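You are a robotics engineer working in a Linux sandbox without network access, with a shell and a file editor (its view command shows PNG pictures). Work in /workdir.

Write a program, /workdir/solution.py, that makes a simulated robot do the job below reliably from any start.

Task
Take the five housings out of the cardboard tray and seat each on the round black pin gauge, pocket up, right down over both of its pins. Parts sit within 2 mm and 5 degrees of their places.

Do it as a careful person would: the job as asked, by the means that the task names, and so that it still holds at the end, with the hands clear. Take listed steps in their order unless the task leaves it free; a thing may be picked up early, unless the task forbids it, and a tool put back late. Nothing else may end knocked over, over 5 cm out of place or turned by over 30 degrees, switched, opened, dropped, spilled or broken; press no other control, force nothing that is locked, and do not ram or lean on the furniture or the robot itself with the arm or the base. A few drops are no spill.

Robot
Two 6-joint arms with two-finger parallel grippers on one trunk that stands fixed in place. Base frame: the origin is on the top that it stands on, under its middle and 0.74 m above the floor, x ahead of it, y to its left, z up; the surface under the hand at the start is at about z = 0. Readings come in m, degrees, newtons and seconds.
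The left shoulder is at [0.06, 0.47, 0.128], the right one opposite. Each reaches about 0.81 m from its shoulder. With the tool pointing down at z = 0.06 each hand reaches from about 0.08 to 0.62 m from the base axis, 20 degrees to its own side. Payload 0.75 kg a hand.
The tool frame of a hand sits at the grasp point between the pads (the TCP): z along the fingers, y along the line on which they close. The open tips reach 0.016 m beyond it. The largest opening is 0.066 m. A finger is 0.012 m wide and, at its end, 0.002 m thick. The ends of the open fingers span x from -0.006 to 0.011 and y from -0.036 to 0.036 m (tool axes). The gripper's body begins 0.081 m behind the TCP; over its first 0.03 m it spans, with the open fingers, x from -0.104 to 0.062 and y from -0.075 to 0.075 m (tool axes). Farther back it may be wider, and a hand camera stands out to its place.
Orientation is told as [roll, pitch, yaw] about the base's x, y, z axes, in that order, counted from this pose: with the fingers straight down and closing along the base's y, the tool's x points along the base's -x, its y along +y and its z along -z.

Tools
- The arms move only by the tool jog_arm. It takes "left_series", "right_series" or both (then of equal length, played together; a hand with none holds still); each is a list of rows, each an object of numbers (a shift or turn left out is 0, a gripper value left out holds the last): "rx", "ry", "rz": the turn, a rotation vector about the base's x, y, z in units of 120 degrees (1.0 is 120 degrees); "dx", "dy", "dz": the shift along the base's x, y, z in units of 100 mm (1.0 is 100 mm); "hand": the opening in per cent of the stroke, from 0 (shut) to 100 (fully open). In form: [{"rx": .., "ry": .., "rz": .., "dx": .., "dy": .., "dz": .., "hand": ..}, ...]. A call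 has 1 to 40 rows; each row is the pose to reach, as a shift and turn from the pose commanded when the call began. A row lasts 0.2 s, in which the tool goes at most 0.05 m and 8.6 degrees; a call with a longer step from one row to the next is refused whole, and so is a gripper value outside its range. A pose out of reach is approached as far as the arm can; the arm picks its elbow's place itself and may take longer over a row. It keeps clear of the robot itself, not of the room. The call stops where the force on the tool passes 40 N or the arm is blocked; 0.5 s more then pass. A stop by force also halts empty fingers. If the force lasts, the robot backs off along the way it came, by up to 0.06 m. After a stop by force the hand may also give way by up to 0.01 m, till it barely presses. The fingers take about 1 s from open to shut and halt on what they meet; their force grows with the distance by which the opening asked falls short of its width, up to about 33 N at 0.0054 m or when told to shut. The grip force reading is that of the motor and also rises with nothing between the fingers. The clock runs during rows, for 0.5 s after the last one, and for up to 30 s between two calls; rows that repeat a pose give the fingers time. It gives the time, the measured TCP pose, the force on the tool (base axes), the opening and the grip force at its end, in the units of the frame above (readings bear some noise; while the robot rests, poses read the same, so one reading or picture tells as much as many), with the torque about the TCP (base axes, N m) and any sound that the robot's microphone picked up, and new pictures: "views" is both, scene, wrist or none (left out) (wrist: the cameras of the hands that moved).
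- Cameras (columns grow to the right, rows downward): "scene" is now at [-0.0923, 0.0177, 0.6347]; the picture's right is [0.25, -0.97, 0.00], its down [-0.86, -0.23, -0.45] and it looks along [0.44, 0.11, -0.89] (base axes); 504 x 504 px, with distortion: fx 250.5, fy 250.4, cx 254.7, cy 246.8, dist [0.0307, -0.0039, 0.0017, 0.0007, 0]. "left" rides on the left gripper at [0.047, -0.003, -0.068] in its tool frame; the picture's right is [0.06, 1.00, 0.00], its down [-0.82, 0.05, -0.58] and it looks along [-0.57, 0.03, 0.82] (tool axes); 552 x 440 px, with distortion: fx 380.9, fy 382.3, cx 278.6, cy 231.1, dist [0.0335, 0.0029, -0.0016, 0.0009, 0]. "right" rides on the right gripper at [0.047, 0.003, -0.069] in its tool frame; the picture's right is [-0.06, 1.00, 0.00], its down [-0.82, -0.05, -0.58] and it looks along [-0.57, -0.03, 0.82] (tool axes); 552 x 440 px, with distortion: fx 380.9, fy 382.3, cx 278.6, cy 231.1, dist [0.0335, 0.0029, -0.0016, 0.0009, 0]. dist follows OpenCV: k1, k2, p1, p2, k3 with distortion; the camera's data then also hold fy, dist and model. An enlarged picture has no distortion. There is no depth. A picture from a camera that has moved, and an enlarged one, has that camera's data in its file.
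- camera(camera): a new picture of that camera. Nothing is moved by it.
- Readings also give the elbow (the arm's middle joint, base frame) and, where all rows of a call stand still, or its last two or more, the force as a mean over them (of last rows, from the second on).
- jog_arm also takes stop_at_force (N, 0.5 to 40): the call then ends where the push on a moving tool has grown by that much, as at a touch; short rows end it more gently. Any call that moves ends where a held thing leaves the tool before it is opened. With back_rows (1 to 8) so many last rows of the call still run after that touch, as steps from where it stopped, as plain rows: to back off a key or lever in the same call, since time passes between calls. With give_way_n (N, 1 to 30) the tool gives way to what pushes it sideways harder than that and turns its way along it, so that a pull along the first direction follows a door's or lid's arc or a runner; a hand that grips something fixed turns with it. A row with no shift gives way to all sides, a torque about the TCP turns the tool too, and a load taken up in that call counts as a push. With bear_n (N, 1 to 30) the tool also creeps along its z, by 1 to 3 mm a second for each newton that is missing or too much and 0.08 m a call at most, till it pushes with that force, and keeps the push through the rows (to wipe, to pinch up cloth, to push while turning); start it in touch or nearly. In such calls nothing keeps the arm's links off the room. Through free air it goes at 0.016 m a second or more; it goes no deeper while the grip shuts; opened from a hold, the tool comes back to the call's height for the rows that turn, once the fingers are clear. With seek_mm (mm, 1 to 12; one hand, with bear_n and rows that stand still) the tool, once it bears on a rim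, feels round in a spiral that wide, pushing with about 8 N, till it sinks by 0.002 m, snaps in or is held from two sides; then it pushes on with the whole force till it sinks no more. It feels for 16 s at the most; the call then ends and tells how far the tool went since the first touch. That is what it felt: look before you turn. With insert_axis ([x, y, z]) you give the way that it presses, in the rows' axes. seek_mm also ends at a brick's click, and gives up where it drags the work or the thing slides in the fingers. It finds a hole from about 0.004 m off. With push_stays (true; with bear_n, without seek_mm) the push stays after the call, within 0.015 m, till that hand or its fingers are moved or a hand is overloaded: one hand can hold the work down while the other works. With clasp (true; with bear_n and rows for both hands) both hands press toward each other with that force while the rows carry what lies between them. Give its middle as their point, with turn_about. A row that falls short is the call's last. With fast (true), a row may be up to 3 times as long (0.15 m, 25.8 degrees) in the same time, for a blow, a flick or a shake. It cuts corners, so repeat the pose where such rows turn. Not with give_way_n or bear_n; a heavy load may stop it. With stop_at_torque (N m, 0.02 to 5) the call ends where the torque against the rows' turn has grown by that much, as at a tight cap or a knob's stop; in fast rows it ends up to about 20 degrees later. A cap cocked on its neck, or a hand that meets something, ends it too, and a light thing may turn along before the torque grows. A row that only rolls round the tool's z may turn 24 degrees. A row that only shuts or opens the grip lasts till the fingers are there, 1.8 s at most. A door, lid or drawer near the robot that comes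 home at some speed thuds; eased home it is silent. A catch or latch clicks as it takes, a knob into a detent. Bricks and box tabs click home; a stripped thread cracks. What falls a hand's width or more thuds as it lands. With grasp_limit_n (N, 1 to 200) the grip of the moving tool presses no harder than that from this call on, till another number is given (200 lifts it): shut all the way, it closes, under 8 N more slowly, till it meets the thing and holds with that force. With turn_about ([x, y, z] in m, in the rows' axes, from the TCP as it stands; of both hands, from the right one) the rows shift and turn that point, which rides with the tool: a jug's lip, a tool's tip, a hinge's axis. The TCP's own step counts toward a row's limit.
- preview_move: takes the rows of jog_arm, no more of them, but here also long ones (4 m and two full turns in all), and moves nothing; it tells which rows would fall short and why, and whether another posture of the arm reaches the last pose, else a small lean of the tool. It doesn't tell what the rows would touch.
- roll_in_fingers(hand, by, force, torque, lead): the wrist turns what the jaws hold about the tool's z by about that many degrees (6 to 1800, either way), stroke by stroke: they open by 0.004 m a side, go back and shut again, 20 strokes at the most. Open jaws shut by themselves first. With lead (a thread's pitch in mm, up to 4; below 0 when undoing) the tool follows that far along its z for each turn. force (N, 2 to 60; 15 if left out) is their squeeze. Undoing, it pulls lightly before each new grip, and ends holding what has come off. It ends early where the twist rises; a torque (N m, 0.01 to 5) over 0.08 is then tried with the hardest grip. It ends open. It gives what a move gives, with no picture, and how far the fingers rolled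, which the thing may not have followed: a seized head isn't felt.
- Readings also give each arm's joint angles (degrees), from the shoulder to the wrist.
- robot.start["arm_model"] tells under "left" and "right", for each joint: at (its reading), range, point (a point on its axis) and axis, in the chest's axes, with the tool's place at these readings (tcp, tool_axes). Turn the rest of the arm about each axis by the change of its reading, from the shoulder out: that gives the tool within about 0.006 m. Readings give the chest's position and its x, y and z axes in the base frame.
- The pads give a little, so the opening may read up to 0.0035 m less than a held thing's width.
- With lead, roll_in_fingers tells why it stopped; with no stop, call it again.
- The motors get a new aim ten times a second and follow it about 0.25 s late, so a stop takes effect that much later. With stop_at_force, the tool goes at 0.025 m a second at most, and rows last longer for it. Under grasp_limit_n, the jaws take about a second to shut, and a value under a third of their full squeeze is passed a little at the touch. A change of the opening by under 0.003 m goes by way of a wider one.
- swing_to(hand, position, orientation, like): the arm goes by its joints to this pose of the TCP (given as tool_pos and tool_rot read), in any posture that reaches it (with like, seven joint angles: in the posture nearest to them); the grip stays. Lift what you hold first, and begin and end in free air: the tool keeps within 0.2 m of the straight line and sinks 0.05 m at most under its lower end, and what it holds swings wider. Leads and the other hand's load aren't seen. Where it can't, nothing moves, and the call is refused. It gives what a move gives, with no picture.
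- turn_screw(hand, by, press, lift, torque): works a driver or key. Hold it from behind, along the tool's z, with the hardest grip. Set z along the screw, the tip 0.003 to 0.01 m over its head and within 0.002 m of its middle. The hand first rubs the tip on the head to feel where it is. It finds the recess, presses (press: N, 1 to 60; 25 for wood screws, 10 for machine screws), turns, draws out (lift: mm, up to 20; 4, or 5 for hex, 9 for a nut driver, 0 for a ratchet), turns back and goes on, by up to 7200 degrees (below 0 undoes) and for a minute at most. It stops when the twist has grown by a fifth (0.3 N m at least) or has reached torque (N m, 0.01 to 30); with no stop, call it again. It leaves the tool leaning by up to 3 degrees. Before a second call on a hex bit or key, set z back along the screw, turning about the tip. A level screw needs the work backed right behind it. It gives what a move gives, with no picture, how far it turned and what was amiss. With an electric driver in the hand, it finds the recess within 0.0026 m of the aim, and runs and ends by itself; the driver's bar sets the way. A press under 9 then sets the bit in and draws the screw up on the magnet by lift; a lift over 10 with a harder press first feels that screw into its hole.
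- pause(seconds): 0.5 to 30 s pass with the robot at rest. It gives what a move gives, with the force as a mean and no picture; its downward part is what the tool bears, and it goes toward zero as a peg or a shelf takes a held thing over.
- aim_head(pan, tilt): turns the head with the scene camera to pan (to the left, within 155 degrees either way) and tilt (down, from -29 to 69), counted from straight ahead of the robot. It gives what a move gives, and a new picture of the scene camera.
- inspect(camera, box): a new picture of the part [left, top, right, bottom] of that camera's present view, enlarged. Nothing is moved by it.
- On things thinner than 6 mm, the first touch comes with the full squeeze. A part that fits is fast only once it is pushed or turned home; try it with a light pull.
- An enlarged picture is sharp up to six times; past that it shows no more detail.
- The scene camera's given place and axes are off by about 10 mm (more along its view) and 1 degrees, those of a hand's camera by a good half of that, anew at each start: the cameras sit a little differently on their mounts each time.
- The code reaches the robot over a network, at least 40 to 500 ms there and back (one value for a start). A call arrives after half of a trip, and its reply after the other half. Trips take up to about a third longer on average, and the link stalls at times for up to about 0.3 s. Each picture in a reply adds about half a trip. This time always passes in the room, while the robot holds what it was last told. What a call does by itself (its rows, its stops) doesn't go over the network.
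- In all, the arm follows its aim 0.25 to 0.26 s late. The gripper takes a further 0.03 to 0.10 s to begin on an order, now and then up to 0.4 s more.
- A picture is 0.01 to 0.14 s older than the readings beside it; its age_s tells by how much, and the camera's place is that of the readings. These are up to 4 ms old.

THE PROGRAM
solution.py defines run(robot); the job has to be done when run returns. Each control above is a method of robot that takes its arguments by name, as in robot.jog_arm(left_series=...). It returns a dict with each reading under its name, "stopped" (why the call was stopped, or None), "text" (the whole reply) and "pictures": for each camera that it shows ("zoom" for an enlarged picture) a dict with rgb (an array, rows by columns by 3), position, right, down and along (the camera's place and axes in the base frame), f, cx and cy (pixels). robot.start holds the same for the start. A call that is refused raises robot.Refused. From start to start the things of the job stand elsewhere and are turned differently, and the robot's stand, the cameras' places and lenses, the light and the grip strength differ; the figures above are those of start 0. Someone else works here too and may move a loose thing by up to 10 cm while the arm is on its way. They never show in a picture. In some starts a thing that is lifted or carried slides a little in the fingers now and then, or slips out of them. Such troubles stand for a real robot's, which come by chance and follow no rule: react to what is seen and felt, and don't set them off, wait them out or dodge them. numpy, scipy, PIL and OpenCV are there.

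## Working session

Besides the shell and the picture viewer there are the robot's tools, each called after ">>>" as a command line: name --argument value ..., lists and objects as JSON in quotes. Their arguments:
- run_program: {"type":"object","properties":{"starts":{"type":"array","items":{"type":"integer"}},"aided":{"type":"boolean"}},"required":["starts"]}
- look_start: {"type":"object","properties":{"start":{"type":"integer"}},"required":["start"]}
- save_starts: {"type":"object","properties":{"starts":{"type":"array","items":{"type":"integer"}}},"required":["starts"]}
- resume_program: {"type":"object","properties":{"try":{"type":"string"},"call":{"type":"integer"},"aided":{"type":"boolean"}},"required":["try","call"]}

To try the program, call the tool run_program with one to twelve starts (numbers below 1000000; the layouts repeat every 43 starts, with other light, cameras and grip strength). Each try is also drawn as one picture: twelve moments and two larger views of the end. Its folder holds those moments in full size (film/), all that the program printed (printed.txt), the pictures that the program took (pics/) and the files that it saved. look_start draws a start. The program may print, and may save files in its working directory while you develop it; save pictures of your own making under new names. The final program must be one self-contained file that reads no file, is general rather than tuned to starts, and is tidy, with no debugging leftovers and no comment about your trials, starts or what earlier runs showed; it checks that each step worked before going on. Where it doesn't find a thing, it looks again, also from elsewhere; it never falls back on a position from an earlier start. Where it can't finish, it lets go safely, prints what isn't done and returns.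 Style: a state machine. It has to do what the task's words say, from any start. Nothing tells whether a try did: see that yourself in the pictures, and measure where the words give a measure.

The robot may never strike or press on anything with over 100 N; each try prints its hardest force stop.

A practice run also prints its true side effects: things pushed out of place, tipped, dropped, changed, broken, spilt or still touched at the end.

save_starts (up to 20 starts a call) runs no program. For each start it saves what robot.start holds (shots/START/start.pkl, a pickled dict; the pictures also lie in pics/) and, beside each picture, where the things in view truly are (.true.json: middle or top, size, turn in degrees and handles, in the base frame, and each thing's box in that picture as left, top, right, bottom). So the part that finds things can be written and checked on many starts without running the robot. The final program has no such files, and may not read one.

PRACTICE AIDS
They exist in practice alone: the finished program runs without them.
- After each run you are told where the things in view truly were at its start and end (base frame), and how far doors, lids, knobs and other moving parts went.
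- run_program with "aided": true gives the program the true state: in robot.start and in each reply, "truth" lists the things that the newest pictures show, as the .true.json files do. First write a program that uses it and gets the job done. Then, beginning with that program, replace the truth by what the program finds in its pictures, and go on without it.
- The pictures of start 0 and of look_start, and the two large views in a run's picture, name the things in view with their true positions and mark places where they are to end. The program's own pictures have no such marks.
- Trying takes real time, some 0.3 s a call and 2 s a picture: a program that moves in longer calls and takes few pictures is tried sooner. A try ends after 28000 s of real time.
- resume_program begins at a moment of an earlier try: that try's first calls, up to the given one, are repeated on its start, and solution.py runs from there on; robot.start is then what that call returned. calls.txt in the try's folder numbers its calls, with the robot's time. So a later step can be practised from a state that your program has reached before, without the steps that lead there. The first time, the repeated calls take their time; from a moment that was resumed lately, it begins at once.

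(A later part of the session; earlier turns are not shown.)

```bash
cd /workdir && cat src/c_arm.py src/d_bench.py
```

```text
# ---------------------------------------------------------------- arms

class Trouble(Exception):
    """A step did not work."""


JOINTS = [0, 1, 3, 4, 5, 6]
TOOL_IN_GRIP = frame(-TIP_IN_TOOL)


class Chain:
    """An arm's kinematics, from its joint angles to the grip frame."""

    def __init__(self, start, side):
        model = start["arm_model"][side]
        chest = frame_from_axes(start["chest axes"], start["chest position"])
        self.home = np.radians(model["at"])[JOINTS]
        self.pivots = place(chest, model["point"])[JOINTS]
        self.axes = np.array(model["axis"])[JOINTS] @ chest[:3, :3].T
        self.axes /= np.linalg.norm(self.axes, axis=1, keepdims=True)
        self.home_pose = chest @ frame_from_axes(model["tool_axes"], model["tcp"]) @ frame(TIP_IN_TOOL)
        self.shoulder = self.pivots[1]
        self.wrist = place(inverse(self.home_pose), self.pivots[4])
        self.upper, self.fore = (np.linalg.norm(self.pivots[a] - self.pivots[b]) for a, b in ((1, 2), (2, 4)))
        self.limit = abs(self.shoulder[1]) + 0.1   # how far to its own side the upper arm may swing

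    def forward(self, joints):
        """The grip's pose and its Jacobian."""
        pose, axes, pivots = np.eye(4), [], []
        for axis, pivot, angle in zip(self.axes, self.pivots, joints - self.home):
            axes.append(pose[:3, :3] @ axis)
            pivots.append(place(pose, pivot))
            link = frame(turn=axis * angle)
            link[:3, 3] = pivot - link[:3, :3] @ pivot
            pose = pose @ link
        pose = pose @ self.home_pose
        return pose, np.hstack([np.cross(axes, pose[:3, 3] - pivots), axes]).T

    def pose(self, joints):
        return self.forward(joints)[0]

    def bearing(self, point):
        return np.arctan2(point[1] - self.shoulder[1], point[0] - self.shoulder[0])

    def twist(self, goal):
        """About how far the wrist is rolled at this pose."""
        return wrap(self.bearing(place(goal, self.wrist)) - yaw_of(goal @ POINTING_DOWN))

    def elbow_room(self, goal):
        """How far the back of the upper arm stays inside its limit at this pose."""
        x, y, z = place(goal, self.wrist) - self.shoulder
        out, direct = np.hypot(x, y), np.linalg.norm((x, y, z))
        bend = np.arccos(min((self.upper ** 2 + direct ** 2 - self.fore ** 2) / (2 * self.upper * direct), 1))
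        back = 0.08 - self.upper * np.cos(np.arctan2(z, out) + bend)
        return self.limit - abs(self.shoulder[1]) + (back * y * np.sign(self.shoulder[1]) - 0.03 * abs(x)) / out

    def unfolded(self, goal, room=0.0):
        """The pose, moved away from the shoulder as far as it takes to leave the elbow this room."""
        bearing = self.bearing(place(goal, self.wrist))
        options = (moved(goal, (out * np.cos(bearing), out * np.sin(bearing), 0)) for out in np.arange(0, 0.15, 0.002))
        return next((option for option in options if self.elbow_room(option) >= room), goal)

    def reserve(self, goal):
        """Length to spare before the arm is stretched, folded or twisted too far."""
        reach = place(goal, self.wrist) - self.shoulder
        return min(self.upper + self.fore - 0.02 - np.linalg.norm(reach), np.hypot(*reach[:2]) - 0.11,
                   self.elbow_room(goal), 0.1 * (162 * DEG - abs(self.twist(goal))))

    def solve(self, goal, joints=None):
        """The joint angles, near the given ones or else with the elbow up, that reach the goal."""
        if joints is None:
            sense = np.sign(self.axes[0, 2])
            joints = np.array([sense * self.bearing(place(goal, self.wrist)), 0.2, 1.4, 0, 1.55, sense * self.twist(goal)])
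        for _ in range(40):
            pose, jacobian = self.forward(joints)
            error = difference(goal, pose)
            if np.abs(error).max() < 1e-6:
                return joints
            step = np.linalg.solve(jacobian.T @ jacobian + 1e-6 * np.eye(6), jacobian.T @ error)
            joints = joints + step * min(1.0, 0.4 / np.abs(step).max())
        raise Trouble("a pose is out of reach")


class Arm:
    """One arm with its gripper and hand camera.

    Friction leaves each joint behind its aim, so the aim leads by a learnt amount: a sag, plus
    a drag in the way of travel. The readings also differ from the true pose; that bias, in the
    joints and as a shift, is corrected whenever the hand camera sees a thing whose pose is known.
    """

    BIAS_SPREAD = np.r_[np.radians([1, 1, 1, 3, 3, 3]), 0.015, 0.015, 0.005]
    SCATTER = 0.09 * DEG
    WEIGHTS = np.array([1, 1, 0.5, 0.04, 0.04, 0.04])

    def __init__(self, robot, side):
        self.robot, self.side = robot, side
        self.chain = Chain(robot.start, side)
        self.sag = np.radians([0, -1.0, -0.4, 0, 0.05, 0])
        self.drag = np.radians([0.15, 0.92, 0.42, 0.15, 0.2, 0.17])
        self.bias = np.zeros(9)
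        self.aim = None
        self.read(robot.start)
        self.lens = inverse(self.pose) @ camera_pose(robot.start["pictures"][side])
        self.calibrated = False

    @property
    def pose(self):
        """Where the grip is believed to be."""
        return moved(self.chain.pose(self.joints + self.bias[:6]), self.bias[6:])

    def joints_for(self, goal, near=None):
        seed = None if near is None else near + self.bias[:6]
        return self.chain.solve(moved(goal, -self.bias[6:]), seed) - self.bias[:6]

    def read(self, reply):
        joints = np.radians(reply[f"{self.side}_joint angles"])[JOINTS]
        pose, jacobian = self.chain.forward(joints)
        tool = (pose @ TOOL_IN_GRIP)[:3, 3]
        slopes = jacobian[:3] + np.cross(jacobian[3:].T, tool - pose[:3, 3]).T
        gap = np.array(reply[f"{self.side}_tool_pos"]) - tool
        self.joints = joints + slopes.T @ np.linalg.solve(slopes @ slopes.T + 0.01 * np.eye(3), gap)
        self.opening = reply[f"{self.side}_gripper_width"]
        if reply["stopped"]:
            self.aim = None
            raise Trouble(f"the {self.side} arm stopped: {reply['stopped']}")

    def swing(self, joints):
        """Go by the joints, after which the aim is known exactly."""
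        tool = self.chain.pose(joints) @ TOOL_IN_GRIP
        angles = Rotation.from_matrix((tool @ POINTING_DOWN)[:3, :3]).as_euler("xyz", degrees=True)
        like = np.degrees(np.insert(joints, 2, 0))
        self.aim = None
        self.read(self.robot.swing_to(hand=self.side, position=tool[:3, 3].tolist(), orientation=angles.tolist(), like=like.tolist()))
        self.aim = joints

    def play(self, aims):
        """Send aims for the joints as rows."""
        steps = []
        for before, after in zip([self.aim] + aims, aims):
            change = difference(self.chain.pose(after), self.chain.pose(before))
            count = int(max(np.linalg.norm(change[:3]) / 0.04, np.linalg.norm(change[3:]) / (7.5 * DEG))) + 1
            steps += list(np.linspace(before, after, count + 1)[1:])
        for first in range(0, len(steps), 40):
            origin, rows = self.chain.pose(self.aim) @ TOOL_IN_GRIP, []
            for aim in steps[first:first + 40]:
                change = difference(self.chain.pose(aim) @ TOOL_IN_GRIP, origin) / np.repeat([0.1, 120 * DEG], 3)
                rows.append(dict(zip(("dx", "dy", "dz", "rx", "ry", "rz"), change.tolist())))
            reply = self.robot.jog_arm(**{f"{self.side}_series": rows})
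            self.aim = aim
            self.read(reply)

    def follow(self, path, learn):
        """Lead the joints along a path of readings, then leave them without a pull."""
        path = np.vstack([self.joints, path])
        ways = np.clip(np.diff(path, axis=0) / (0.02 * DEG), -1, 1)
        aims = list(path + self.sag + np.vstack([ways[0], ways]) * self.drag)
        self.play(aims + [aims[-1]] * 3 + [path[-1] + self.sag])
        if learn:
            lag = np.clip(path[-1] - self.joints, -0.5 * DEG, 0.5 * DEG) * np.abs(ways[-1])
            self.sag += 0.2 * lag
            self.drag = np.maximum(self.drag + 0.15 * lag * ways[-1], 0.05 * DEG)

    def glide(self, goal, stride=0.02, learn=True):
        """Go in a straight line, bent away from the shoulder where the elbow needs room."""
        start, first, last = self.pose, self.joints, self.joints_for(goal)
        room = min(0.005, self.chain.elbow_room(start), self.chain.elbow_room(goal)) - 0.001
        count = int(max(np.linalg.norm(goal[:3, 3] - start[:3, 3]) / stride, np.abs(last - first).max() / (5 * DEG))) + 1
        path = []
        for share in np.arange(1, count + 1) / count:
            joints = first + share * (last - first)
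            pose = self.chain.pose(joints + self.bias[:6])
            pose[:3, 3] = start[:3, 3] + share * (goal[:3, 3] - start[:3, 3])
            path.append(self.joints_for(self.chain.unfolded(pose, room), joints))
        self.follow(path, learn)

    def nudge(self, goal, learn=True):
        """A short, fine move. Each joint that moves adds its scatter, so only useful ones do."""
        slopes = self.chain.forward(self.joints + self.bias[:6])[1] * self.WEIGHTS[:, None]
        error = difference(goal, self.pose) * self.WEIGHTS
        options = []
        for used in grid(*[(0, 1)] * 6):
            step = np.linalg.pinv(slopes * used) @ error * used
            options.append((np.sum((slopes @ step - error) ** 2) + np.sum((slopes * used * self.SCATTER) ** 2), step))
        step = min(options, key=lambda option: option[0])[1]
        if step.any():
            count = int(np.linalg.norm(slopes @ step) / 0.003) + 1
            self.follow([self.joints + step * (k + 1) / count for k in range(count)], learn)
        return step.any()

    def off(self, goal):
        """How far the grip is from a pose, with height and turns weighed as level lengths."""
        return np.abs(difference(goal, self.pose) * self.WEIGHTS).max()

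    def settle(self, goal, tolerance):
        """Go to a nearby pose, to within this tolerance if the joints allow."""
        if self.off(goal) > 0.005:
            self.glide(goal, 0.008)
        for _ in range(3):
            if self.off(goal) < tolerance or not self.nudge(goal):
                break

    def relax(self):
        """Stop pushing on whatever the hand has met."""
        self.play([self.joints + self.sag] * 2)

    def regain(self):
        """After a stop the aim is not known: get up into free air, and take a new one there."""
        if self.aim is None:
            lift = np.clip(0.09 - self.pose[2, 3], 0.01, 0.05)
            rows = [{"dz": float(height / 0.1)} for height in np.linspace(0, lift, 7)[1:]]
            self.read(self.robot.jog_arm(**{f"{self.side}_series": rows}))
            self.swing(self.joints + self.sag)

    def set_opening(self, opening):
        rows = [{"hand": float(np.clip(100 * opening / STROKE, 0, 100))}] * 3
        self.read(self.robot.jog_arm(**{f"{self.side}_series": rows}))

    def look(self):
        """A picture of the hand camera, without the fingers."""
        picture = self.robot.camera(camera=self.side)["pictures"][self.side]
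        view = View(picture, self.pose @ self.lens)
        for side in (-1, 1):
            view.hide(place(self.pose, finger_corners(self.opening, side)))
        return view

    def calibrate(self):
        """Learn how the camera sits, from the fingers in its picture."""
        picture = self.robot.camera(camera=self.side)["pictures"][self.side]
        grip, quality = find_fingers(View(picture, self.lens), np.eye(4), self.opening)
        if quality < 0.6:
            raise Trouble(f"the {self.side} camera does not show the fingers")
        self.lens, self.calibrated = inverse(grip) @ self.lens, True

    def correct(self, seen, actual):
        """Take in that a thing just seen at one pose is actually at another."""
        goal = actual @ inverse(seen) @ self.pose
        for _ in range(4):
            jacobian = self.chain.forward(self.joints + self.bias[:6])[1]
            slopes = np.hstack([jacobian, np.eye(6, 3)]) * self.BIAS_SPREAD
            self.bias += self.BIAS_SPREAD * (np.linalg.pinv(slopes) @ difference(goal, self.pose))


# ---------------------------------------------------------------- the bench

TABLE_LOW, TABLE_HIGH = np.array([-0.05, -0.7]), np.array([0.75, 0.7])


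class Head:
    """The head camera. Its mounting is corrected so that the gauge's plate lies level at its height."""

    def __init__(self, robot):
        self.robot = robot
        self.aims = itertools.cycle([(0, 62), (20, 58), (-20, 58), (0, 52)])
        self.mounting = np.eye(4)
        self.told = self.wide = None

    def turn(self):
        """Face the bench, each time from another direction."""
        pan, tilt = next(self.aims)
        self.robot.aim_head(pan=pan, tilt=tilt)

    def overview(self):
        picture = self.robot.camera(camera="scene")["pictures"]["scene"]
        self.told = camera_pose(picture)
        self.wide = View(picture, self.told @ self.mounting)
        return self.wide

    def enlarge(self, centre, half):
        """An enlarged picture of the square about a place on the bench."""
        pixels = self.wide.project(grid([-half, half], [-half, half], [0, 0.03]) + (centre[0], centre[1], 0))
        low = np.clip(pixels.min(0), 0, self.wide.size - 30)
        high = np.clip(pixels.max(0), low + 30, self.wide.size)
        picture = self.robot.inspect(camera="scene", box=[int(value) for value in (*low, *high)])["pictures"]["zoom"]
        return View(picture, self.wide.pose @ inverse(self.told) @ camera_pose(picture))

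    def level_by(self, gauge):
        """Correct the camera by a sighting of the gauge, and give the gauge's corrected pose."""
        change = levelling(gauge, self.wide.eye, PLATE_HEIGHT)
        self.wide.pose = change @ self.wide.pose
        self.mounting = inverse(self.told) @ self.wide.pose
        return change @ gauge


def levelling(pose, pivot, height):
    """The turn about a pivot, and the lift, that make a pose level at this height."""
    axis = np.cross(pose[:3, 2], (0, 0, 1))
    turn = axis * tilt_of(pose) / max(np.linalg.norm(axis), 1e-9)
    change = frame(pivot, turn) @ frame(-pivot)
    return raised(change, height - (change @ pose)[2, 3])


def box_distance(points, half):
    """Signed level distance of points from a box about the origin."""
    beyond = np.abs(points[..., :2]) - half
    return np.linalg.norm(np.maximum(beyond, 0), axis=-1) + np.minimum(beyond.max(-1), 0)


class Bench:
    """What is known of the things on the bench."""

    MAP_STEP = 0.005

    def __init__(self, shoulders):
        self.gauge = self.tray = self.clutter = None
        self.loose = []
        self.placed = {}
        self.failed_grasps = []
        self.posts = [((0, 0), 0.03, 1.0), ((0, 0), 0.045, 0.03)]
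        self.posts += [(shoulder[:2], radius, top) for shoulder in shoulders for radius, top in ((0.08, 0.2), (0.115, 0.04))]

    def station(self, number):
        return self.gauge @ station(number)

    def free_stations(self):
        return [number for number in range(COUNT) if number not in self.placed]

    def housings(self):
        return self.loose + list(self.placed.values())

    def forget(self, housing):
        self.loose = [pose for pose in self.loose if pose is not housing]

    def on_gauge(self, point):
        return np.linalg.norm(point[:2] - self.gauge[:2, 3]) < PLATE_RADIUS

    def in_tray(self, point):
        return box_distance(place(inverse(self.tray), point), TRAY_OUTER) < 0

    def floor_at(self, point):
        return TRAY_FLOOR * self.in_tray(point)

    def hide_walls(self, view):
        """Leave out what the tray's walls may cover of a housing."""
        for axis, sign in grid([0, 1], [-1, 1]):
            spans = [(-half, half) for half in TRAY_OUTER]
            spans[axis] = (sign * TRAY_INNER[axis], sign * TRAY_OUTER[axis])
            view.hide(place(self.tray, grid(*spans, [TRAY_FLOOR + HOUSING_HEIGHT, TRAY_HEIGHT])), 2)

    def sort_by_colour(self, view):
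        """The places of a plan of the bench, those that have its colour, and those that have another."""
        points, image, seen = view.plan(TABLE_LOW, TABLE_HIGH, 0, self.MAP_STEP)
        tint = np.diff(np.log(image + 5), axis=2)
        beyond = np.linalg.norm(points[..., :2] - self.gauge[:2, 3], axis=2) - PLATE_RADIUS
        usual = np.median(tint[seen & (beyond > 0.005) & (beyond < 0.06)], 0)
        alike = np.linalg.norm(tint - usual, axis=2) < 0.55 * np.linalg.norm(usual)
        seen &= points[..., 0] > 0.06
        return points, ndimage.binary_opening(seen & alike, iterations=2), ndimage.binary_opening(seen & ~alike, iterations=2)

    def edge(self, view, side):
        """How far the bench shows to the left (side 1) or to the right (side -1); a wall may stand beyond."""
        points, bare, _ = self.sort_by_colour(view)
        return np.max(points[bare][:, 1] * side, initial=0.52)

    def map_clutter(self, view):
        """Map the distance to whatever differs from the bench's colour and is not a known thing."""
        view.hide(place(self.tray, grid(*np.outer(TRAY_OUTER + 0.006, (-1, 1)), [0, TRAY_HEIGHT])), 2)
        view.hide(place(self.gauge, np.vstack([arc("", (0, 0, z), PLATE_RADIUS + 0.005, 24)[1] for z in (-PLATE_HEIGHT, 0.005)])), 2)
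        for pose in self.housings():
            hide_housing(view, pose)
        foreign = self.sort_by_colour(view)[2]
        self.clutter = (ndimage.distance_transform_edt(~foreign) - ndimage.distance_transform_edt(foreign)) * self.MAP_STEP

    def obstacles(self, points, centre, ignore):
        """Level distances of points from each thing, with its top, on centre's side of the tray's walls."""
        in_tray = place(inverse(self.tray), points)
        walls = -box_distance(in_tray, TRAY_INNER) if self.in_tray(centre) else box_distance(in_tray, TRAY_OUTER)
        if self.on_gauge(centre):
            posts = self.posts + [(pin[:2], 0.005, pin[2]) for pin in place(self.gauge, np.vstack(GAUGE_MARKS[:2]))]
        else:
            posts = self.posts + [(self.gauge[:2, 3], PLATE_RADIUS, PLATE_HEIGHT)]
        for pose in self.housings():
            if pose is not ignore:
                top = pose[2, 3] + HOUSING_HEIGHT
                posts += [(pose[:2, 3], BODY_RADIUS, top), (place(pose, (EAR_OFFSET, 0, 0))[:2], EAR_RADIUS, top)]
        distances = [np.linalg.norm(points[:, :2] - middle, axis=1) - radius for middle, radius, _ in posts]
        return np.array([walls] + distances), np.array([TRAY_HEIGHT] + [top for _, _, top in posts])

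    def clearance(self, points, centre, ignore=None):
        """How far each point stays from all things as it comes down from above."""
        distances, tops = self.obstacles(points, centre, ignore)
        above = points[:, 2] - tops[:, None]
        gaps = np.where(above > 0, np.hypot(np.maximum(distances, 0), above), distances)
        cells = ((points[:, :2] - TABLE_LOW) / self.MAP_STEP).T
        clutter = ndimage.map_coordinates(self.clutter, cells, order=1, mode="nearest")
        return np.minimum(gaps.min(0), clutter + 0.2 * points[:, 2])

    def highest_between(self, start, end):
        """The top of what a carried housing passes on its way."""
        way = np.linspace(start[:3, 3], end[:3, 3], 60)
        in_tray = place(inverse(self.tray), way)
        over_wall = (box_distance(in_tray, TRAY_OUTER) < 0.07) & (box_distance(in_tray, TRAY_INNER) > -0.07)
        return TRAY_HEIGHT if over_wall.any() else PLATE_HEIGHT + HOUSING_HEIGHT
```

```bash
cd /workdir && cat src/e_plan.py
```

```text
# ---------------------------------------------------------------- planning

def gripper_points(opening):
    """Points on the fingers and on the gripper's body, in the grip frame."""
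    fingers = [(x, side * y, -up) for up in (0, 0.007, 0.014, 0.022, 0.032, 0.044, 0.052, 0.065) for side in (-1, 1)
               for x in (-0.005 - 0.36 * up, 0, 0.005 + 0.22 * up) for y in (opening / 2, opening / 2 + 0.002 + 0.43 * up)]
    body = np.vstack([grid([-0.045, 0, 0.035], [-0.075, 0.075], [-0.097, -0.13]),
                      grid([-0.108, 0.058], [-0.035, 0, 0.035], [-0.1, -0.17])])
    return np.array(fingers), body


class Grasp:
    """A way to hold a housing: across its diameter, or pinched by its rim."""

    def __init__(self, angle, lean, pinch_side=0):
        self.angle, self.lean, self.pinch = angle, lean, bool(pinch_side)
        self.opening = 0.014 if pinch_side else 0.061
        if pinch_side:
            grip = level_frame((0, 0, 0), angle) @ level_frame((0.0235, 0, 0.006), pinch_side * np.pi / 2)
        else:
            grip = level_frame((0, 0, 0.0045), angle)
        self.grip = raised(grip, 0.005 * abs(np.sin(lean))) @ POINTING_DOWN @ frame(turn=(0, lean, 0))
        self.fingers, self.body = gripper_points(self.opening)

    def holds_at(self, opening):
        """Whether the fingers' opening fits this hold."""
        return 0.0002 < opening < 0.008 if self.pinch else 0.044 < opening < 0.054

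    def merit(self, bench, arm, housing, ignore):
        """How much room this hold leaves around a housing at this pose; below zero it is unfit."""
        grip = housing @ self.grip
        reserve = min(arm.chain.reserve(grip), arm.chain.reserve(raised(grip, 0.085)))
        points = place(grip, np.vstack([self.fingers, self.body]))
        failed = any(grasp is self and spacing(pose, housing) < 0.01 for grasp, pose in bench.failed_grasps)
        if reserve < 0 or failed or points[:, 2].min() < place(housing, BODY_HULL)[:, 2].min() + 0.001:
            return -1.0
        gaps = bench.clearance(points, housing[:3, 3], ignore)
        room = min(gaps[:len(self.fingers)].min() - 0.003, 0.4 * (gaps[len(self.fingers):].min() - 0.005))
        if room < 0:
            return room
        ease = 1 - 0.3 * self.pinch - abs(self.lean) - 0.05 * abs(arm.chain.twist(grip))
        return min(room, 0.012) * ease * (0.7 + 10 * min(reserve, 0.03))


LEANS = np.radians([0, -15, 15])
SEATING_GRASPS = [Grasp(angle * DEG, 0) for angle in (0, -10, 10, -20, 20)]
CARRYING_GRASPS = ([Grasp((angle + half) * DEG, lean) for angle in range(-45, 46, 15) for half in (0, 180) for lean in LEANS]
                   + [Grasp(angle * DEG, lean, side) for angle in (45, 60, 75, 90, 102, 113, 187, 194, 288, 300, 313)
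                      for side in (-1, 1) for lean in LEANS])


@dataclass
class Move:
    """One carry of a housing: to a station of the gauge, or else to a spot."""
    arm: Arm
    housing: np.ndarray
    grasp: Grasp
    goal: np.ndarray
    station: int = None
    tries: int = 0


def plan_seating(bench, arm, housing):
    """The move that takes a housing straight to a free station, if there is one."""
    options = []
    for grasp in SEATING_GRASPS:
        taking = grasp.merit(bench, arm, housing, housing)
        for number in bench.free_stations() if taking > 0.002 else ():
            giving = grasp.merit(bench, arm, bench.station(number), housing)
            if giving > 0:
                options.append((taking * (1 - abs(grasp.angle)) + 0.1 * giving, Move(arm, housing, grasp, bench.station(number), number)))
    return max(options, key=lambda option: option[0])[1] if options else None


def free_spots(bench, arms, housing):
    """Places within reach of these arms, roomiest first."""
    spots = grid(np.arange(0.08, 0.5, 0.01), np.arange(-0.4, 0.4, 0.01), [0])
    stretch = np.max([np.linalg.norm(spots[:, :2] - arm.chain.shoulder[:2], axis=1) for arm in arms], 0)
    inside = bench.in_tray(spots)
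    room = np.zeros(len(spots))
    for side in (inside, ~inside):
        if side.any():
            room[side] = bench.clearance(spots[side], spots[side][0], housing)
    score = np.minimum(room, 0.085) - 0.3 * np.maximum(stretch - 0.5, 0) - 0.02 * np.linalg.norm(spots - bench.gauge[:3, 3], axis=1)
    chosen = []
    for k in np.argsort(-score):
        if stretch[k] < 0.55 and room[k] > 0.055 and all(np.linalg.norm(spots[k] - other) > 0.04 for other in chosen):
            chosen.append(spots[k])
    return [(x, y, bench.floor_at((x, y, 0))) for x, y, _ in chosen[:6]]


def choose_spot(bench, arm, grasp, taker, spots, housing):
    """The pose at one of these spots at which the arm can leave a housing for the taker, if there is one."""
    options = []
    for rank, spot in enumerate(spots):
        for yaw in np.arange(0, 360, 15) * DEG:
            goal = level_frame(spot, yaw)
            merit = min(grasp.merit(bench, arm, goal, housing) * 1.5,
                        *(hold.merit(bench, taker, goal, housing) for hold in SEATING_GRASPS[-2:]))
            if merit > 0.003:
                options.append((merit * (1 - 0.03 * rank), goal))
    return max(options, key=lambda option: option[0])[1] if options else None


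def plan_relay(bench, arm, taker, housing):
    """The move that takes a housing to a spot from which the taker can seat it, if there is one."""
    merits = [grasp.merit(bench, arm, housing, housing) for grasp in CARRYING_GRASPS]
    spots = free_spots(bench, (arm, taker), housing)
    for k in np.argsort(merits)[::-1][:5]:
        goal = choose_spot(bench, arm, CARRYING_GRASPS[k], taker, spots, housing) if merits[k] > 0 else None
        if goal is not None:
            return Move(arm, housing, CARRYING_GRASPS[k], goal)
    return None
```

```bash
cd /workdir && cat src/f_job.py
```

```text
# ---------------------------------------------------------------- the job

TRAVEL_HEIGHT = 0.11

FROM_THE_HEAD = leeway(0.006, 0.003, 1, 180)
AT_FIRST_SIGHT = leeway(0.004, 0.005, 5, 180)
AT_REST = leeway(0.005, 0.003, 1.5, 4)
IN_THE_FINGERS = leeway(0.006, 0.004, 4, 8)
AFTER_A_SLIDE = leeway(0.015, 0.008, 12, 24)
ON_ARRIVAL = leeway(0.012, 0.005, 2, 2)
OFF_COURSE = leeway(0.03, 0.01, 5, 5)


def misfit(pose, goal):
    """Level offset and height at the worse of the two holes, and tilt, of a housing against a pose."""
    relative = inverse(goal) @ pose
    holes = np.array([(0, 0, 0), (EAR_OFFSET, 0, 0)])
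    offsets = place(relative, holes) - holes
    return np.linalg.norm(offsets[:, :2], axis=1).max(), offsets[:, 2].max(), tilt_of(relative)


def nearest_first(points, centre):
    return sorted(points, key=lambda point: np.linalg.norm(point[:2] - centre[:2]))


class Job:
    """The state machine. Each state is a method that returns the next state.

    prepare > locate_gauge > meet_gauge > survey > choose > approach > take > carry, and then
    either set_down > survey, or line_up > lower > release > check > survey, until finish.
    sweep looks for a missing housing; recover and put_aside follow any trouble.
    """

    def __init__(self, robot):
        self.robot = robot
        self.arms = [Arm(robot, side) for side in ("left", "right")]
        self.head = Head(robot)
        self.bench = Bench([arm.chain.shoulder for arm in self.arms])
        self.seater = None      # the arm on the gauge's side
        self.gauge_bias = None  # that arm's bias when it last saw the gauge
        self.move = None        # the carry under way
        self.held = None        # the pose of the housing in the grip frame
        self.stray = None       # a loose housing that only a hand camera has measured
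        self.left_at = None     # where a housing last left the fingers, unless it is seated
        self.accounted = 0      # how many housings were known when last counted
        self.patience = 60      # spent by every move begun, every trouble and every vain search

    def run(self):
        state = self.prepare
        while state:
            try:
                state = state()
            except (Trouble, ValueError, self.robot.Refused) as trouble:
                print(f"{state.__name__}: {trouble}")
                self.patience -= 1
                state = self.recover if self.patience > -6 else None
        missing = COUNT - len(self.bench.placed)
        print(f"Not done: {missing} of the {COUNT} housings not seated." if missing else "All housings are seated.")

    # ---- moving

    def parking(self, arm):
        return level_frame(arm.chain.shoulder * (1, 0.94, 0) + (0.24, 0, 0.2), 0) @ POINTING_DOWN

    def rise(self, arm):
        if arm.pose[2, 3] < TRAVEL_HEIGHT - 0.015:
            arm.glide(arm.chain.unfolded(raised(arm.pose, TRAVEL_HEIGHT - arm.pose[2, 3])), 0.012)

    def park(self, but=None):
        for arm in self.arms:
            if arm is not but and spacing(arm.pose, self.parking(arm)) > 0.03:
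                self.rise(arm)
                arm.glide(self.parking(arm))

    def go_to_look(self, arm, pose):
        self.park(but=arm)
        self.rise(arm)
        if arm.opening < STROKE - 0.002:
            arm.set_opening(STROKE)
        arm.glide(arm.chain.unfolded(pose))
        return arm.look()

    def arms_near(self, point):
        return sorted(self.arms, key=lambda arm: np.linalg.norm(arm.chain.shoulder - point))

    def let_go(self):
        arm = self.move.arm
        arm.set_opening(self.move.grasp.opening)
        self.left_at, self.held = (arm.pose @ self.held)[:3, 3], None

    # ---- looking

    def search(self, centre, half=0.13):
        """The loose housings that the head camera shows about a place."""
        bench = self.bench
        view = self.head.enlarge(centre, half + 0.02)
        bench.hide_walls(view)
        found = find_housings(view, centre[:2] - half, centre[:2] + half, 0, [1], FROM_THE_HEAD)
        for seen in found:
            position, sight = seen.pose[:3, 3], seen.pose[:3, 3] - view.eye
            seen.pose = level_frame(position + sight * (bench.floor_at(position) - position[2]) / sight[2], yaw_of(seen.pose))
        return [seen for seen in found if not bench.on_gauge(seen.pose[:3, 3])]

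    def check_stations(self):
        """Strike off the seated housings that the head camera no longer shows."""
        bench = self.bench
        if bench.placed:
            view = self.head.enlarge(bench.gauge[:3, 3], 0.13)
            bench.placed = {number: pose for number, pose in bench.placed.items()
                            if measure_housing(view, pose, AT_REST).quality > 0.8 * GOOD_FIT}

    def sight_housing(self):
        """Measure the housing that the fingers are nearing."""
        move = self.move
        view = move.arm.look()
        self.bench.hide_walls(view)
        seen = measure_housing(view, move.housing, AT_REST)
        if seen.quality < GOOD_FIT or misfit(seen.pose, move.housing)[0] > 0.006:
            raise Trouble("the housing is no longer where it was")
        self.take_in(seen.pose)

    def take_in(self, seen):
        """Correct the arm by a surveyed housing; a stray one is itself corrected."""
        if self.move.housing is self.stray:
            self.stray[:] = seen
        else:
            self.move.arm.correct(seen, self.move.housing)

    def sight_held(self):
        """Measure how the housing sits in the fingers; gives the picture without it."""
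        arm = self.move.arm
        if not self.move.grasp.holds_at(arm.opening):
            raise Trouble("the fingers hold no housing")
        view = arm.look()
        seen = measure_housing(view, arm.pose @ self.held, IN_THE_FINGERS)
        if seen.quality < 0.72:
            seen = best_of(seen, measure_housing(view, arm.pose @ self.held, AFTER_A_SLIDE))
        if seen.quality < GOOD_FIT:
            raise Trouble("the housing does not show in the fingers")
        self.held = inverse(arm.pose) @ seen.pose
        hide_housing(view, seen.pose)
        return view

    def sight_gauge(self, view, arm):
        """Measure the gauge, and correct the arm by it."""
        gauge, stations = self.bench.gauge, self.bench.placed
        for pose in self.bench.loose:
            hide_housing(view, pose)
        seen = measure_gauge(view, gauge, stations, ON_ARRIVAL)
        if seen.quality < 0.65:
            by_pins = find_gauge(view, gauge, 0.036, 10 * DEG).pose
            seen = best_of(seen, measure_gauge(view, seen.pose, stations, OFF_COURSE), measure_gauge(view, by_pins, stations, ON_ARRIVAL))
        if seen.quality < GOOD_FIT:
            raise Trouble("the hand camera does not show the gauge")
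        arm.correct(seen.pose, gauge)
        self.gauge_bias = arm.bias.copy()

    def enter(self, pose):
        """Enter a housing that a hand camera has measured, as seated or as a stray; gives the next state."""
        bench = self.bench
        for number in bench.free_stations():
            offset, height, tilt = misfit(pose, bench.station(number))
            if offset < 0.0018 and height < 0.0018 and tilt < 3.5 * DEG:
                bench.placed[number], self.left_at = bench.station(number), None
                return self.survey
        self.stray = pose
        bench.loose.append(pose)
        return self.choose

    # ---- states

    def prepare(self):
        """Park the arms and learn how their cameras sit."""
        for arm in self.arms:
            if not arm.calibrated:
                arm.swing(arm.joints_for(moved(self.parking(arm), turn=(0, 0, self.patience % 3 * 40 * DEG))))
                arm.set_opening(0.05)
                arm.calibrate()
        return self.locate_gauge

    def locate_gauge(self):
        self.head.turn()
        for disc in find_discs(self.head.overview(), TABLE_LOW, TABLE_HIGH)[:4]:
            seen = find_gauge(self.head.enlarge(disc, 0.13), level_frame(disc, 0), 0.012, 36 * DEG)
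            if seen.quality > GOOD_FIT:
                pose = self.head.level_by(seen.pose)
                self.bench.gauge = level_frame(pose[:3, 3], yaw_of(pose))
                for arm in self.arms:
                    arm.chain.limit = self.bench.edge(self.head.wide, np.sign(arm.chain.shoulder[1])) + 0.033
                return self.meet_gauge
        raise Trouble("the gauge is not in view")

    def meet_gauge(self):
        """Show the gauge to the nearer arm, which will seat the housings."""
        centre = self.bench.gauge[:3, 3]
        arm = self.arms_near(centre)[0]
        above = level_frame(centre, arm.chain.bearing(centre)) @ frame((-0.06, 0, 0.11)) @ POINTING_DOWN
        self.sight_gauge(self.go_to_look(arm, above), arm)
        self.seater = arm
        return self.survey

    def survey(self):
        """With the arms out of the way, find the tray and the housings."""
        bench = self.bench
        self.move = self.stray = None
        self.park()
        wide = self.head.overview()
        self.check_stations()
        if len(bench.placed) == COUNT:
            return self.finish
        tray = find_tray(wide, TABLE_LOW, TABLE_HIGH)
        if tray is None or tray.quality < GOOD_FIT:
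            self.head.turn()
            raise Trouble("the tray is not in view")
        bench.tray = tray.pose
        likely = [] if self.left_at is None else [self.left_at]
        likely += [place(bench.tray, (0, y, 0)) for y in (-0.11, 0.11)]
        for pose in bench.loose:
            if np.abs(np.array(likely) - pose[:3, 3]).max(1).min() > 0.12:
                likely.append(pose[:3, 3])
        wanted = self.accounted if self.accounted > len(bench.placed) else COUNT
        found = []
        for centre in likely + nearest_first(grid([0.12, 0.36, 0.6], span(0.48, 0.24), [0]), bench.tray[:3, 3]):
            found = distinct(found + self.search(centre))
            if len(found) + len(bench.placed) >= wanted:
                break
        bench.loose = [seen.pose for seen in found[:COUNT - len(bench.placed)]]
        bench.map_clutter(wide)
        if not bench.loose or len(bench.housings()) < self.accounted:
            return self.sweep
        self.accounted = len(bench.housings())
        return self.choose

    def sweep(self):
        """Look with the hand cameras for a housing that the head camera does not show."""
        bench = self.bench
        first = bench.tray[:3, 3] if self.left_at is None else self.left_at * (1, 1, 0)
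        for spot in [first] + nearest_first(grid(np.arange(0.12, 0.6, 0.14), span(0.5, 0.14), [0]), first):
            arm = self.arms_near(spot)[0]
            above = level_frame(spot, arm.chain.bearing(spot)) @ frame((-0.04, 0, 0.15)) @ POINTING_DOWN
            if arm.chain.reserve(above) < 0 or bench.clearance(place(above, gripper_points(STROKE)[1]), spot).min() < 0.02:
                continue
            view = self.go_to_look(arm, above)
            for seen in find_housings(view, spot[:2] - 0.12, spot[:2] + 0.12, 0, np.arange(0.94, 1.22, 0.03), AT_FIRST_SIGHT):
                if all(np.linalg.norm(seen.pose[:3, 3] - pose[:3, 3]) > 0.02 for pose in bench.housings()):
                    self.accounted = len(bench.housings()) + 1
                    return self.enter(seen.pose)
        self.accounted = len(bench.housings())
        self.patience -= 15
        self.head.turn()
        raise Trouble("a housing is missing")

    def choose(self):
        """Plan the next carry: a stray first, then one that can be seated at once, then the nearest."""
        bench, seater = self.bench, self.seater
        self.patience -= 1
        if self.patience <= 0:
            return self.finish
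        options = [(housing, plan_seating(bench, seater, housing)) for housing in bench.loose]
        options.sort(key=lambda option: (option[0] is not self.stray, not option[1], spacing(option[0], bench.gauge)))
        for housing, move in options:
            for arm in self.arms_near(housing[:3, 3]):
                move = move or plan_relay(bench, arm, seater, housing)
            if move:
                self.move = move
                return self.approach
        bench.failed_grasps.clear()
        self.patience -= 5
        raise Trouble("no housing can be reached")

    def approach(self):
        """From above the housing, make sure that it lies as planned."""
        move = self.move
        arm, housing = move.arm, move.housing
        view = self.go_to_look(arm, housing @ move.grasp.grip @ frame((0.012, 0, -0.1)))
        centre = housing[:2, 3]
        found = find_housings(view, centre - 0.06, centre + 0.06, housing[2, 3], np.arange(0.88, 1.13, 0.03), AT_FIRST_SIGHT, 8)
        seen = min((seen.pose for seen in found), key=lambda pose: spacing(pose, housing), default=None)
        if seen is None or spacing(seen, housing) > 0.03:
            arm.bias[:] = 0
            raise Trouble("the housing is not where it was")
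        relative = inverse(housing) @ seen
        tilted, turned, shifted = tilt_of(relative) > 12 * DEG, abs(yaw_of(relative)) > 8 * DEG, spacing(seen, housing) > 0.006
        if tilted or (housing is self.stray and (turned or shifted)):
            self.bench.forget(housing)
            return self.enter(seen)
        if turned:
            housing[:] = housing @ level_frame((0, 0, 0), yaw_of(relative))
            return self.choose
        bias = arm.bias.copy()
        self.take_in(seen)
        if not shifted:
            return self.take
        self.park()
        if not any(spacing(again.pose, housing) < 0.003 for again in self.search(housing[:3, 3], 0.05)):
            arm.bias = bias
            raise Trouble("the housing has been moved")
        return self.choose

    def take(self):
        """Go down around the housing, looking on the way, and grip it."""
        move, bench = self.move, self.bench
        arm, grasp = move.arm, move.grasp
        arm.set_opening(grasp.opening)
        for distance, tolerance in ((0.06, 0.002), (0.022, 0.0006), (0, 0.0008)):
            arm.settle(move.housing @ grasp.grip @ frame((0, 0, -distance)), tolerance)
            self.sight_housing()
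        grip = move.housing @ grasp.grip
        arm.settle(grip, 0.0008)
        if np.linalg.norm(arm.pose[:3, 3] - grip[:3, 3]) > 0.003:
            raise Trouble("the fingers do not get down around the housing")
        arm.set_opening(0)
        self.held = inverse(arm.pose) @ move.housing
        try:
            self.sight_held()
        except Trouble:
            self.let_go()
            raise
        bench.forget(move.housing)
        return self.carry

    def carry(self):
        move = self.move
        arm = move.arm
        height = max(self.bench.highest_between(move.housing, move.goal), move.housing[2, 3]) + 0.025
        arm.glide(raised(arm.pose, height - move.housing[2, 3]), 0.008)
        self.sight_held()
        if move.station is not None:
            arm.bias = self.gauge_bias.copy()
        arm.glide(raised(move.goal, height - move.goal[2, 3]) @ inverse(self.held))
        view = self.sight_held()
        if move.station is None:
            return self.set_down
        self.sight_gauge(view, arm)
        return self.line_up

    def set_down(self):
        """Lower the housing until the bench holds the hand back, and let go."""
        arm, goal = self.move.arm, self.move.goal @ inverse(self.held)
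        arm.glide(raised(goal, 0.012), 0.012)
        for height in (0.002, -0.005, -0.012, -0.019):
            arm.glide(raised(goal, height), 0.004, learn=False)
            if arm.pose[2, 3] - goal[2, 3] - height > 0.003:
                break
        arm.relax()
        self.let_go()
        return self.survey

    def line_up(self):
        """Bring both holes over their pins."""
        move = self.move
        arm = move.arm
        move.tries += 1
        for height in (0.028,) + (0.016,) * 6:
            above = raised(move.goal, height)
            arm.settle(above @ inverse(self.held), 0.001 if height > 0.02 else 0.0002)
            self.sight_gauge(self.sight_held(), arm)
            offset, _, tilt = misfit(arm.pose @ self.held, above)
            if height < 0.02 and offset < 0.0008 and tilt < 1.5 * DEG:
                return self.lower
        raise Trouble("the housing does not line up with the pins")

    def lower(self):
        """Go down over the pins; lift and line up anew if the housing is held back."""
        move = self.move
        arm = move.arm
        for height in (0.009, 0.004, -0.002):
            arm.nudge(raised(move.goal, height) @ inverse(self.held), learn=False)
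            self.sight_gauge(self.sight_held(), arm)
            gap = misfit(arm.pose @ self.held, move.goal)[1]
            if gap < (0.001 if height > 0 else 0.003):
                return self.release
            if gap - height > 0.006:
                break
        if move.tries > 3:
            raise Trouble("the housing does not go down over the pins")
        arm.glide(raised(arm.pose, 0.028 - gap), 0.005)
        return self.line_up

    def release(self):
        arm = self.move.arm
        arm.relax()
        self.let_go()
        arm.glide(raised(arm.pose, 0.035), 0.006)
        return self.check

    def check(self):
        """Measure the released housing against the gauge."""
        arm = self.move.arm
        view = arm.look()
        seen = measure_housing(view, self.move.goal, IN_THE_FINGERS)
        if seen.quality < GOOD_FIT:
            raise Trouble("the housing is not on its pins")
        from_grip = inverse(arm.pose) @ seen.pose
        hide_housing(view, seen.pose)
        self.sight_gauge(view, arm)
        return self.enter(arm.pose @ from_grip)

    def recover(self):
        """Get the hands free and clear, and go back to looking."""
        move = self.move
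        if move and any(pose is move.housing for pose in self.bench.loose):
            self.bench.failed_grasps.append((move.grasp, move.housing))
        if self.held is not None:
            self.left_at = (move.arm.pose @ self.held)[:3, 3]
            if move.grasp.holds_at(move.arm.opening) and self.patience > -3:
                return self.put_aside
            self.let_go()
        for arm in self.arms:
            arm.regain()
        if self.patience <= 0:
            return self.finish
        return self.survey if self.seater else self.prepare

    def put_aside(self):
        """Take the held housing to a free spot, so that it can be gripped afresh."""
        move, bench = self.move, self.bench
        arm = move.arm
        arm.regain()
        self.rise(arm)
        goal = choose_spot(bench, arm, move.grasp, self.seater, free_spots(bench, (arm, self.seater), None), None)
        move.goal = move.housing if goal is None else goal
        arm.glide(raised(move.goal, 0.09) @ inverse(self.held))
        return self.set_down

    def finish(self):
        self.park()


def run(robot):
    Job(robot).run()
```

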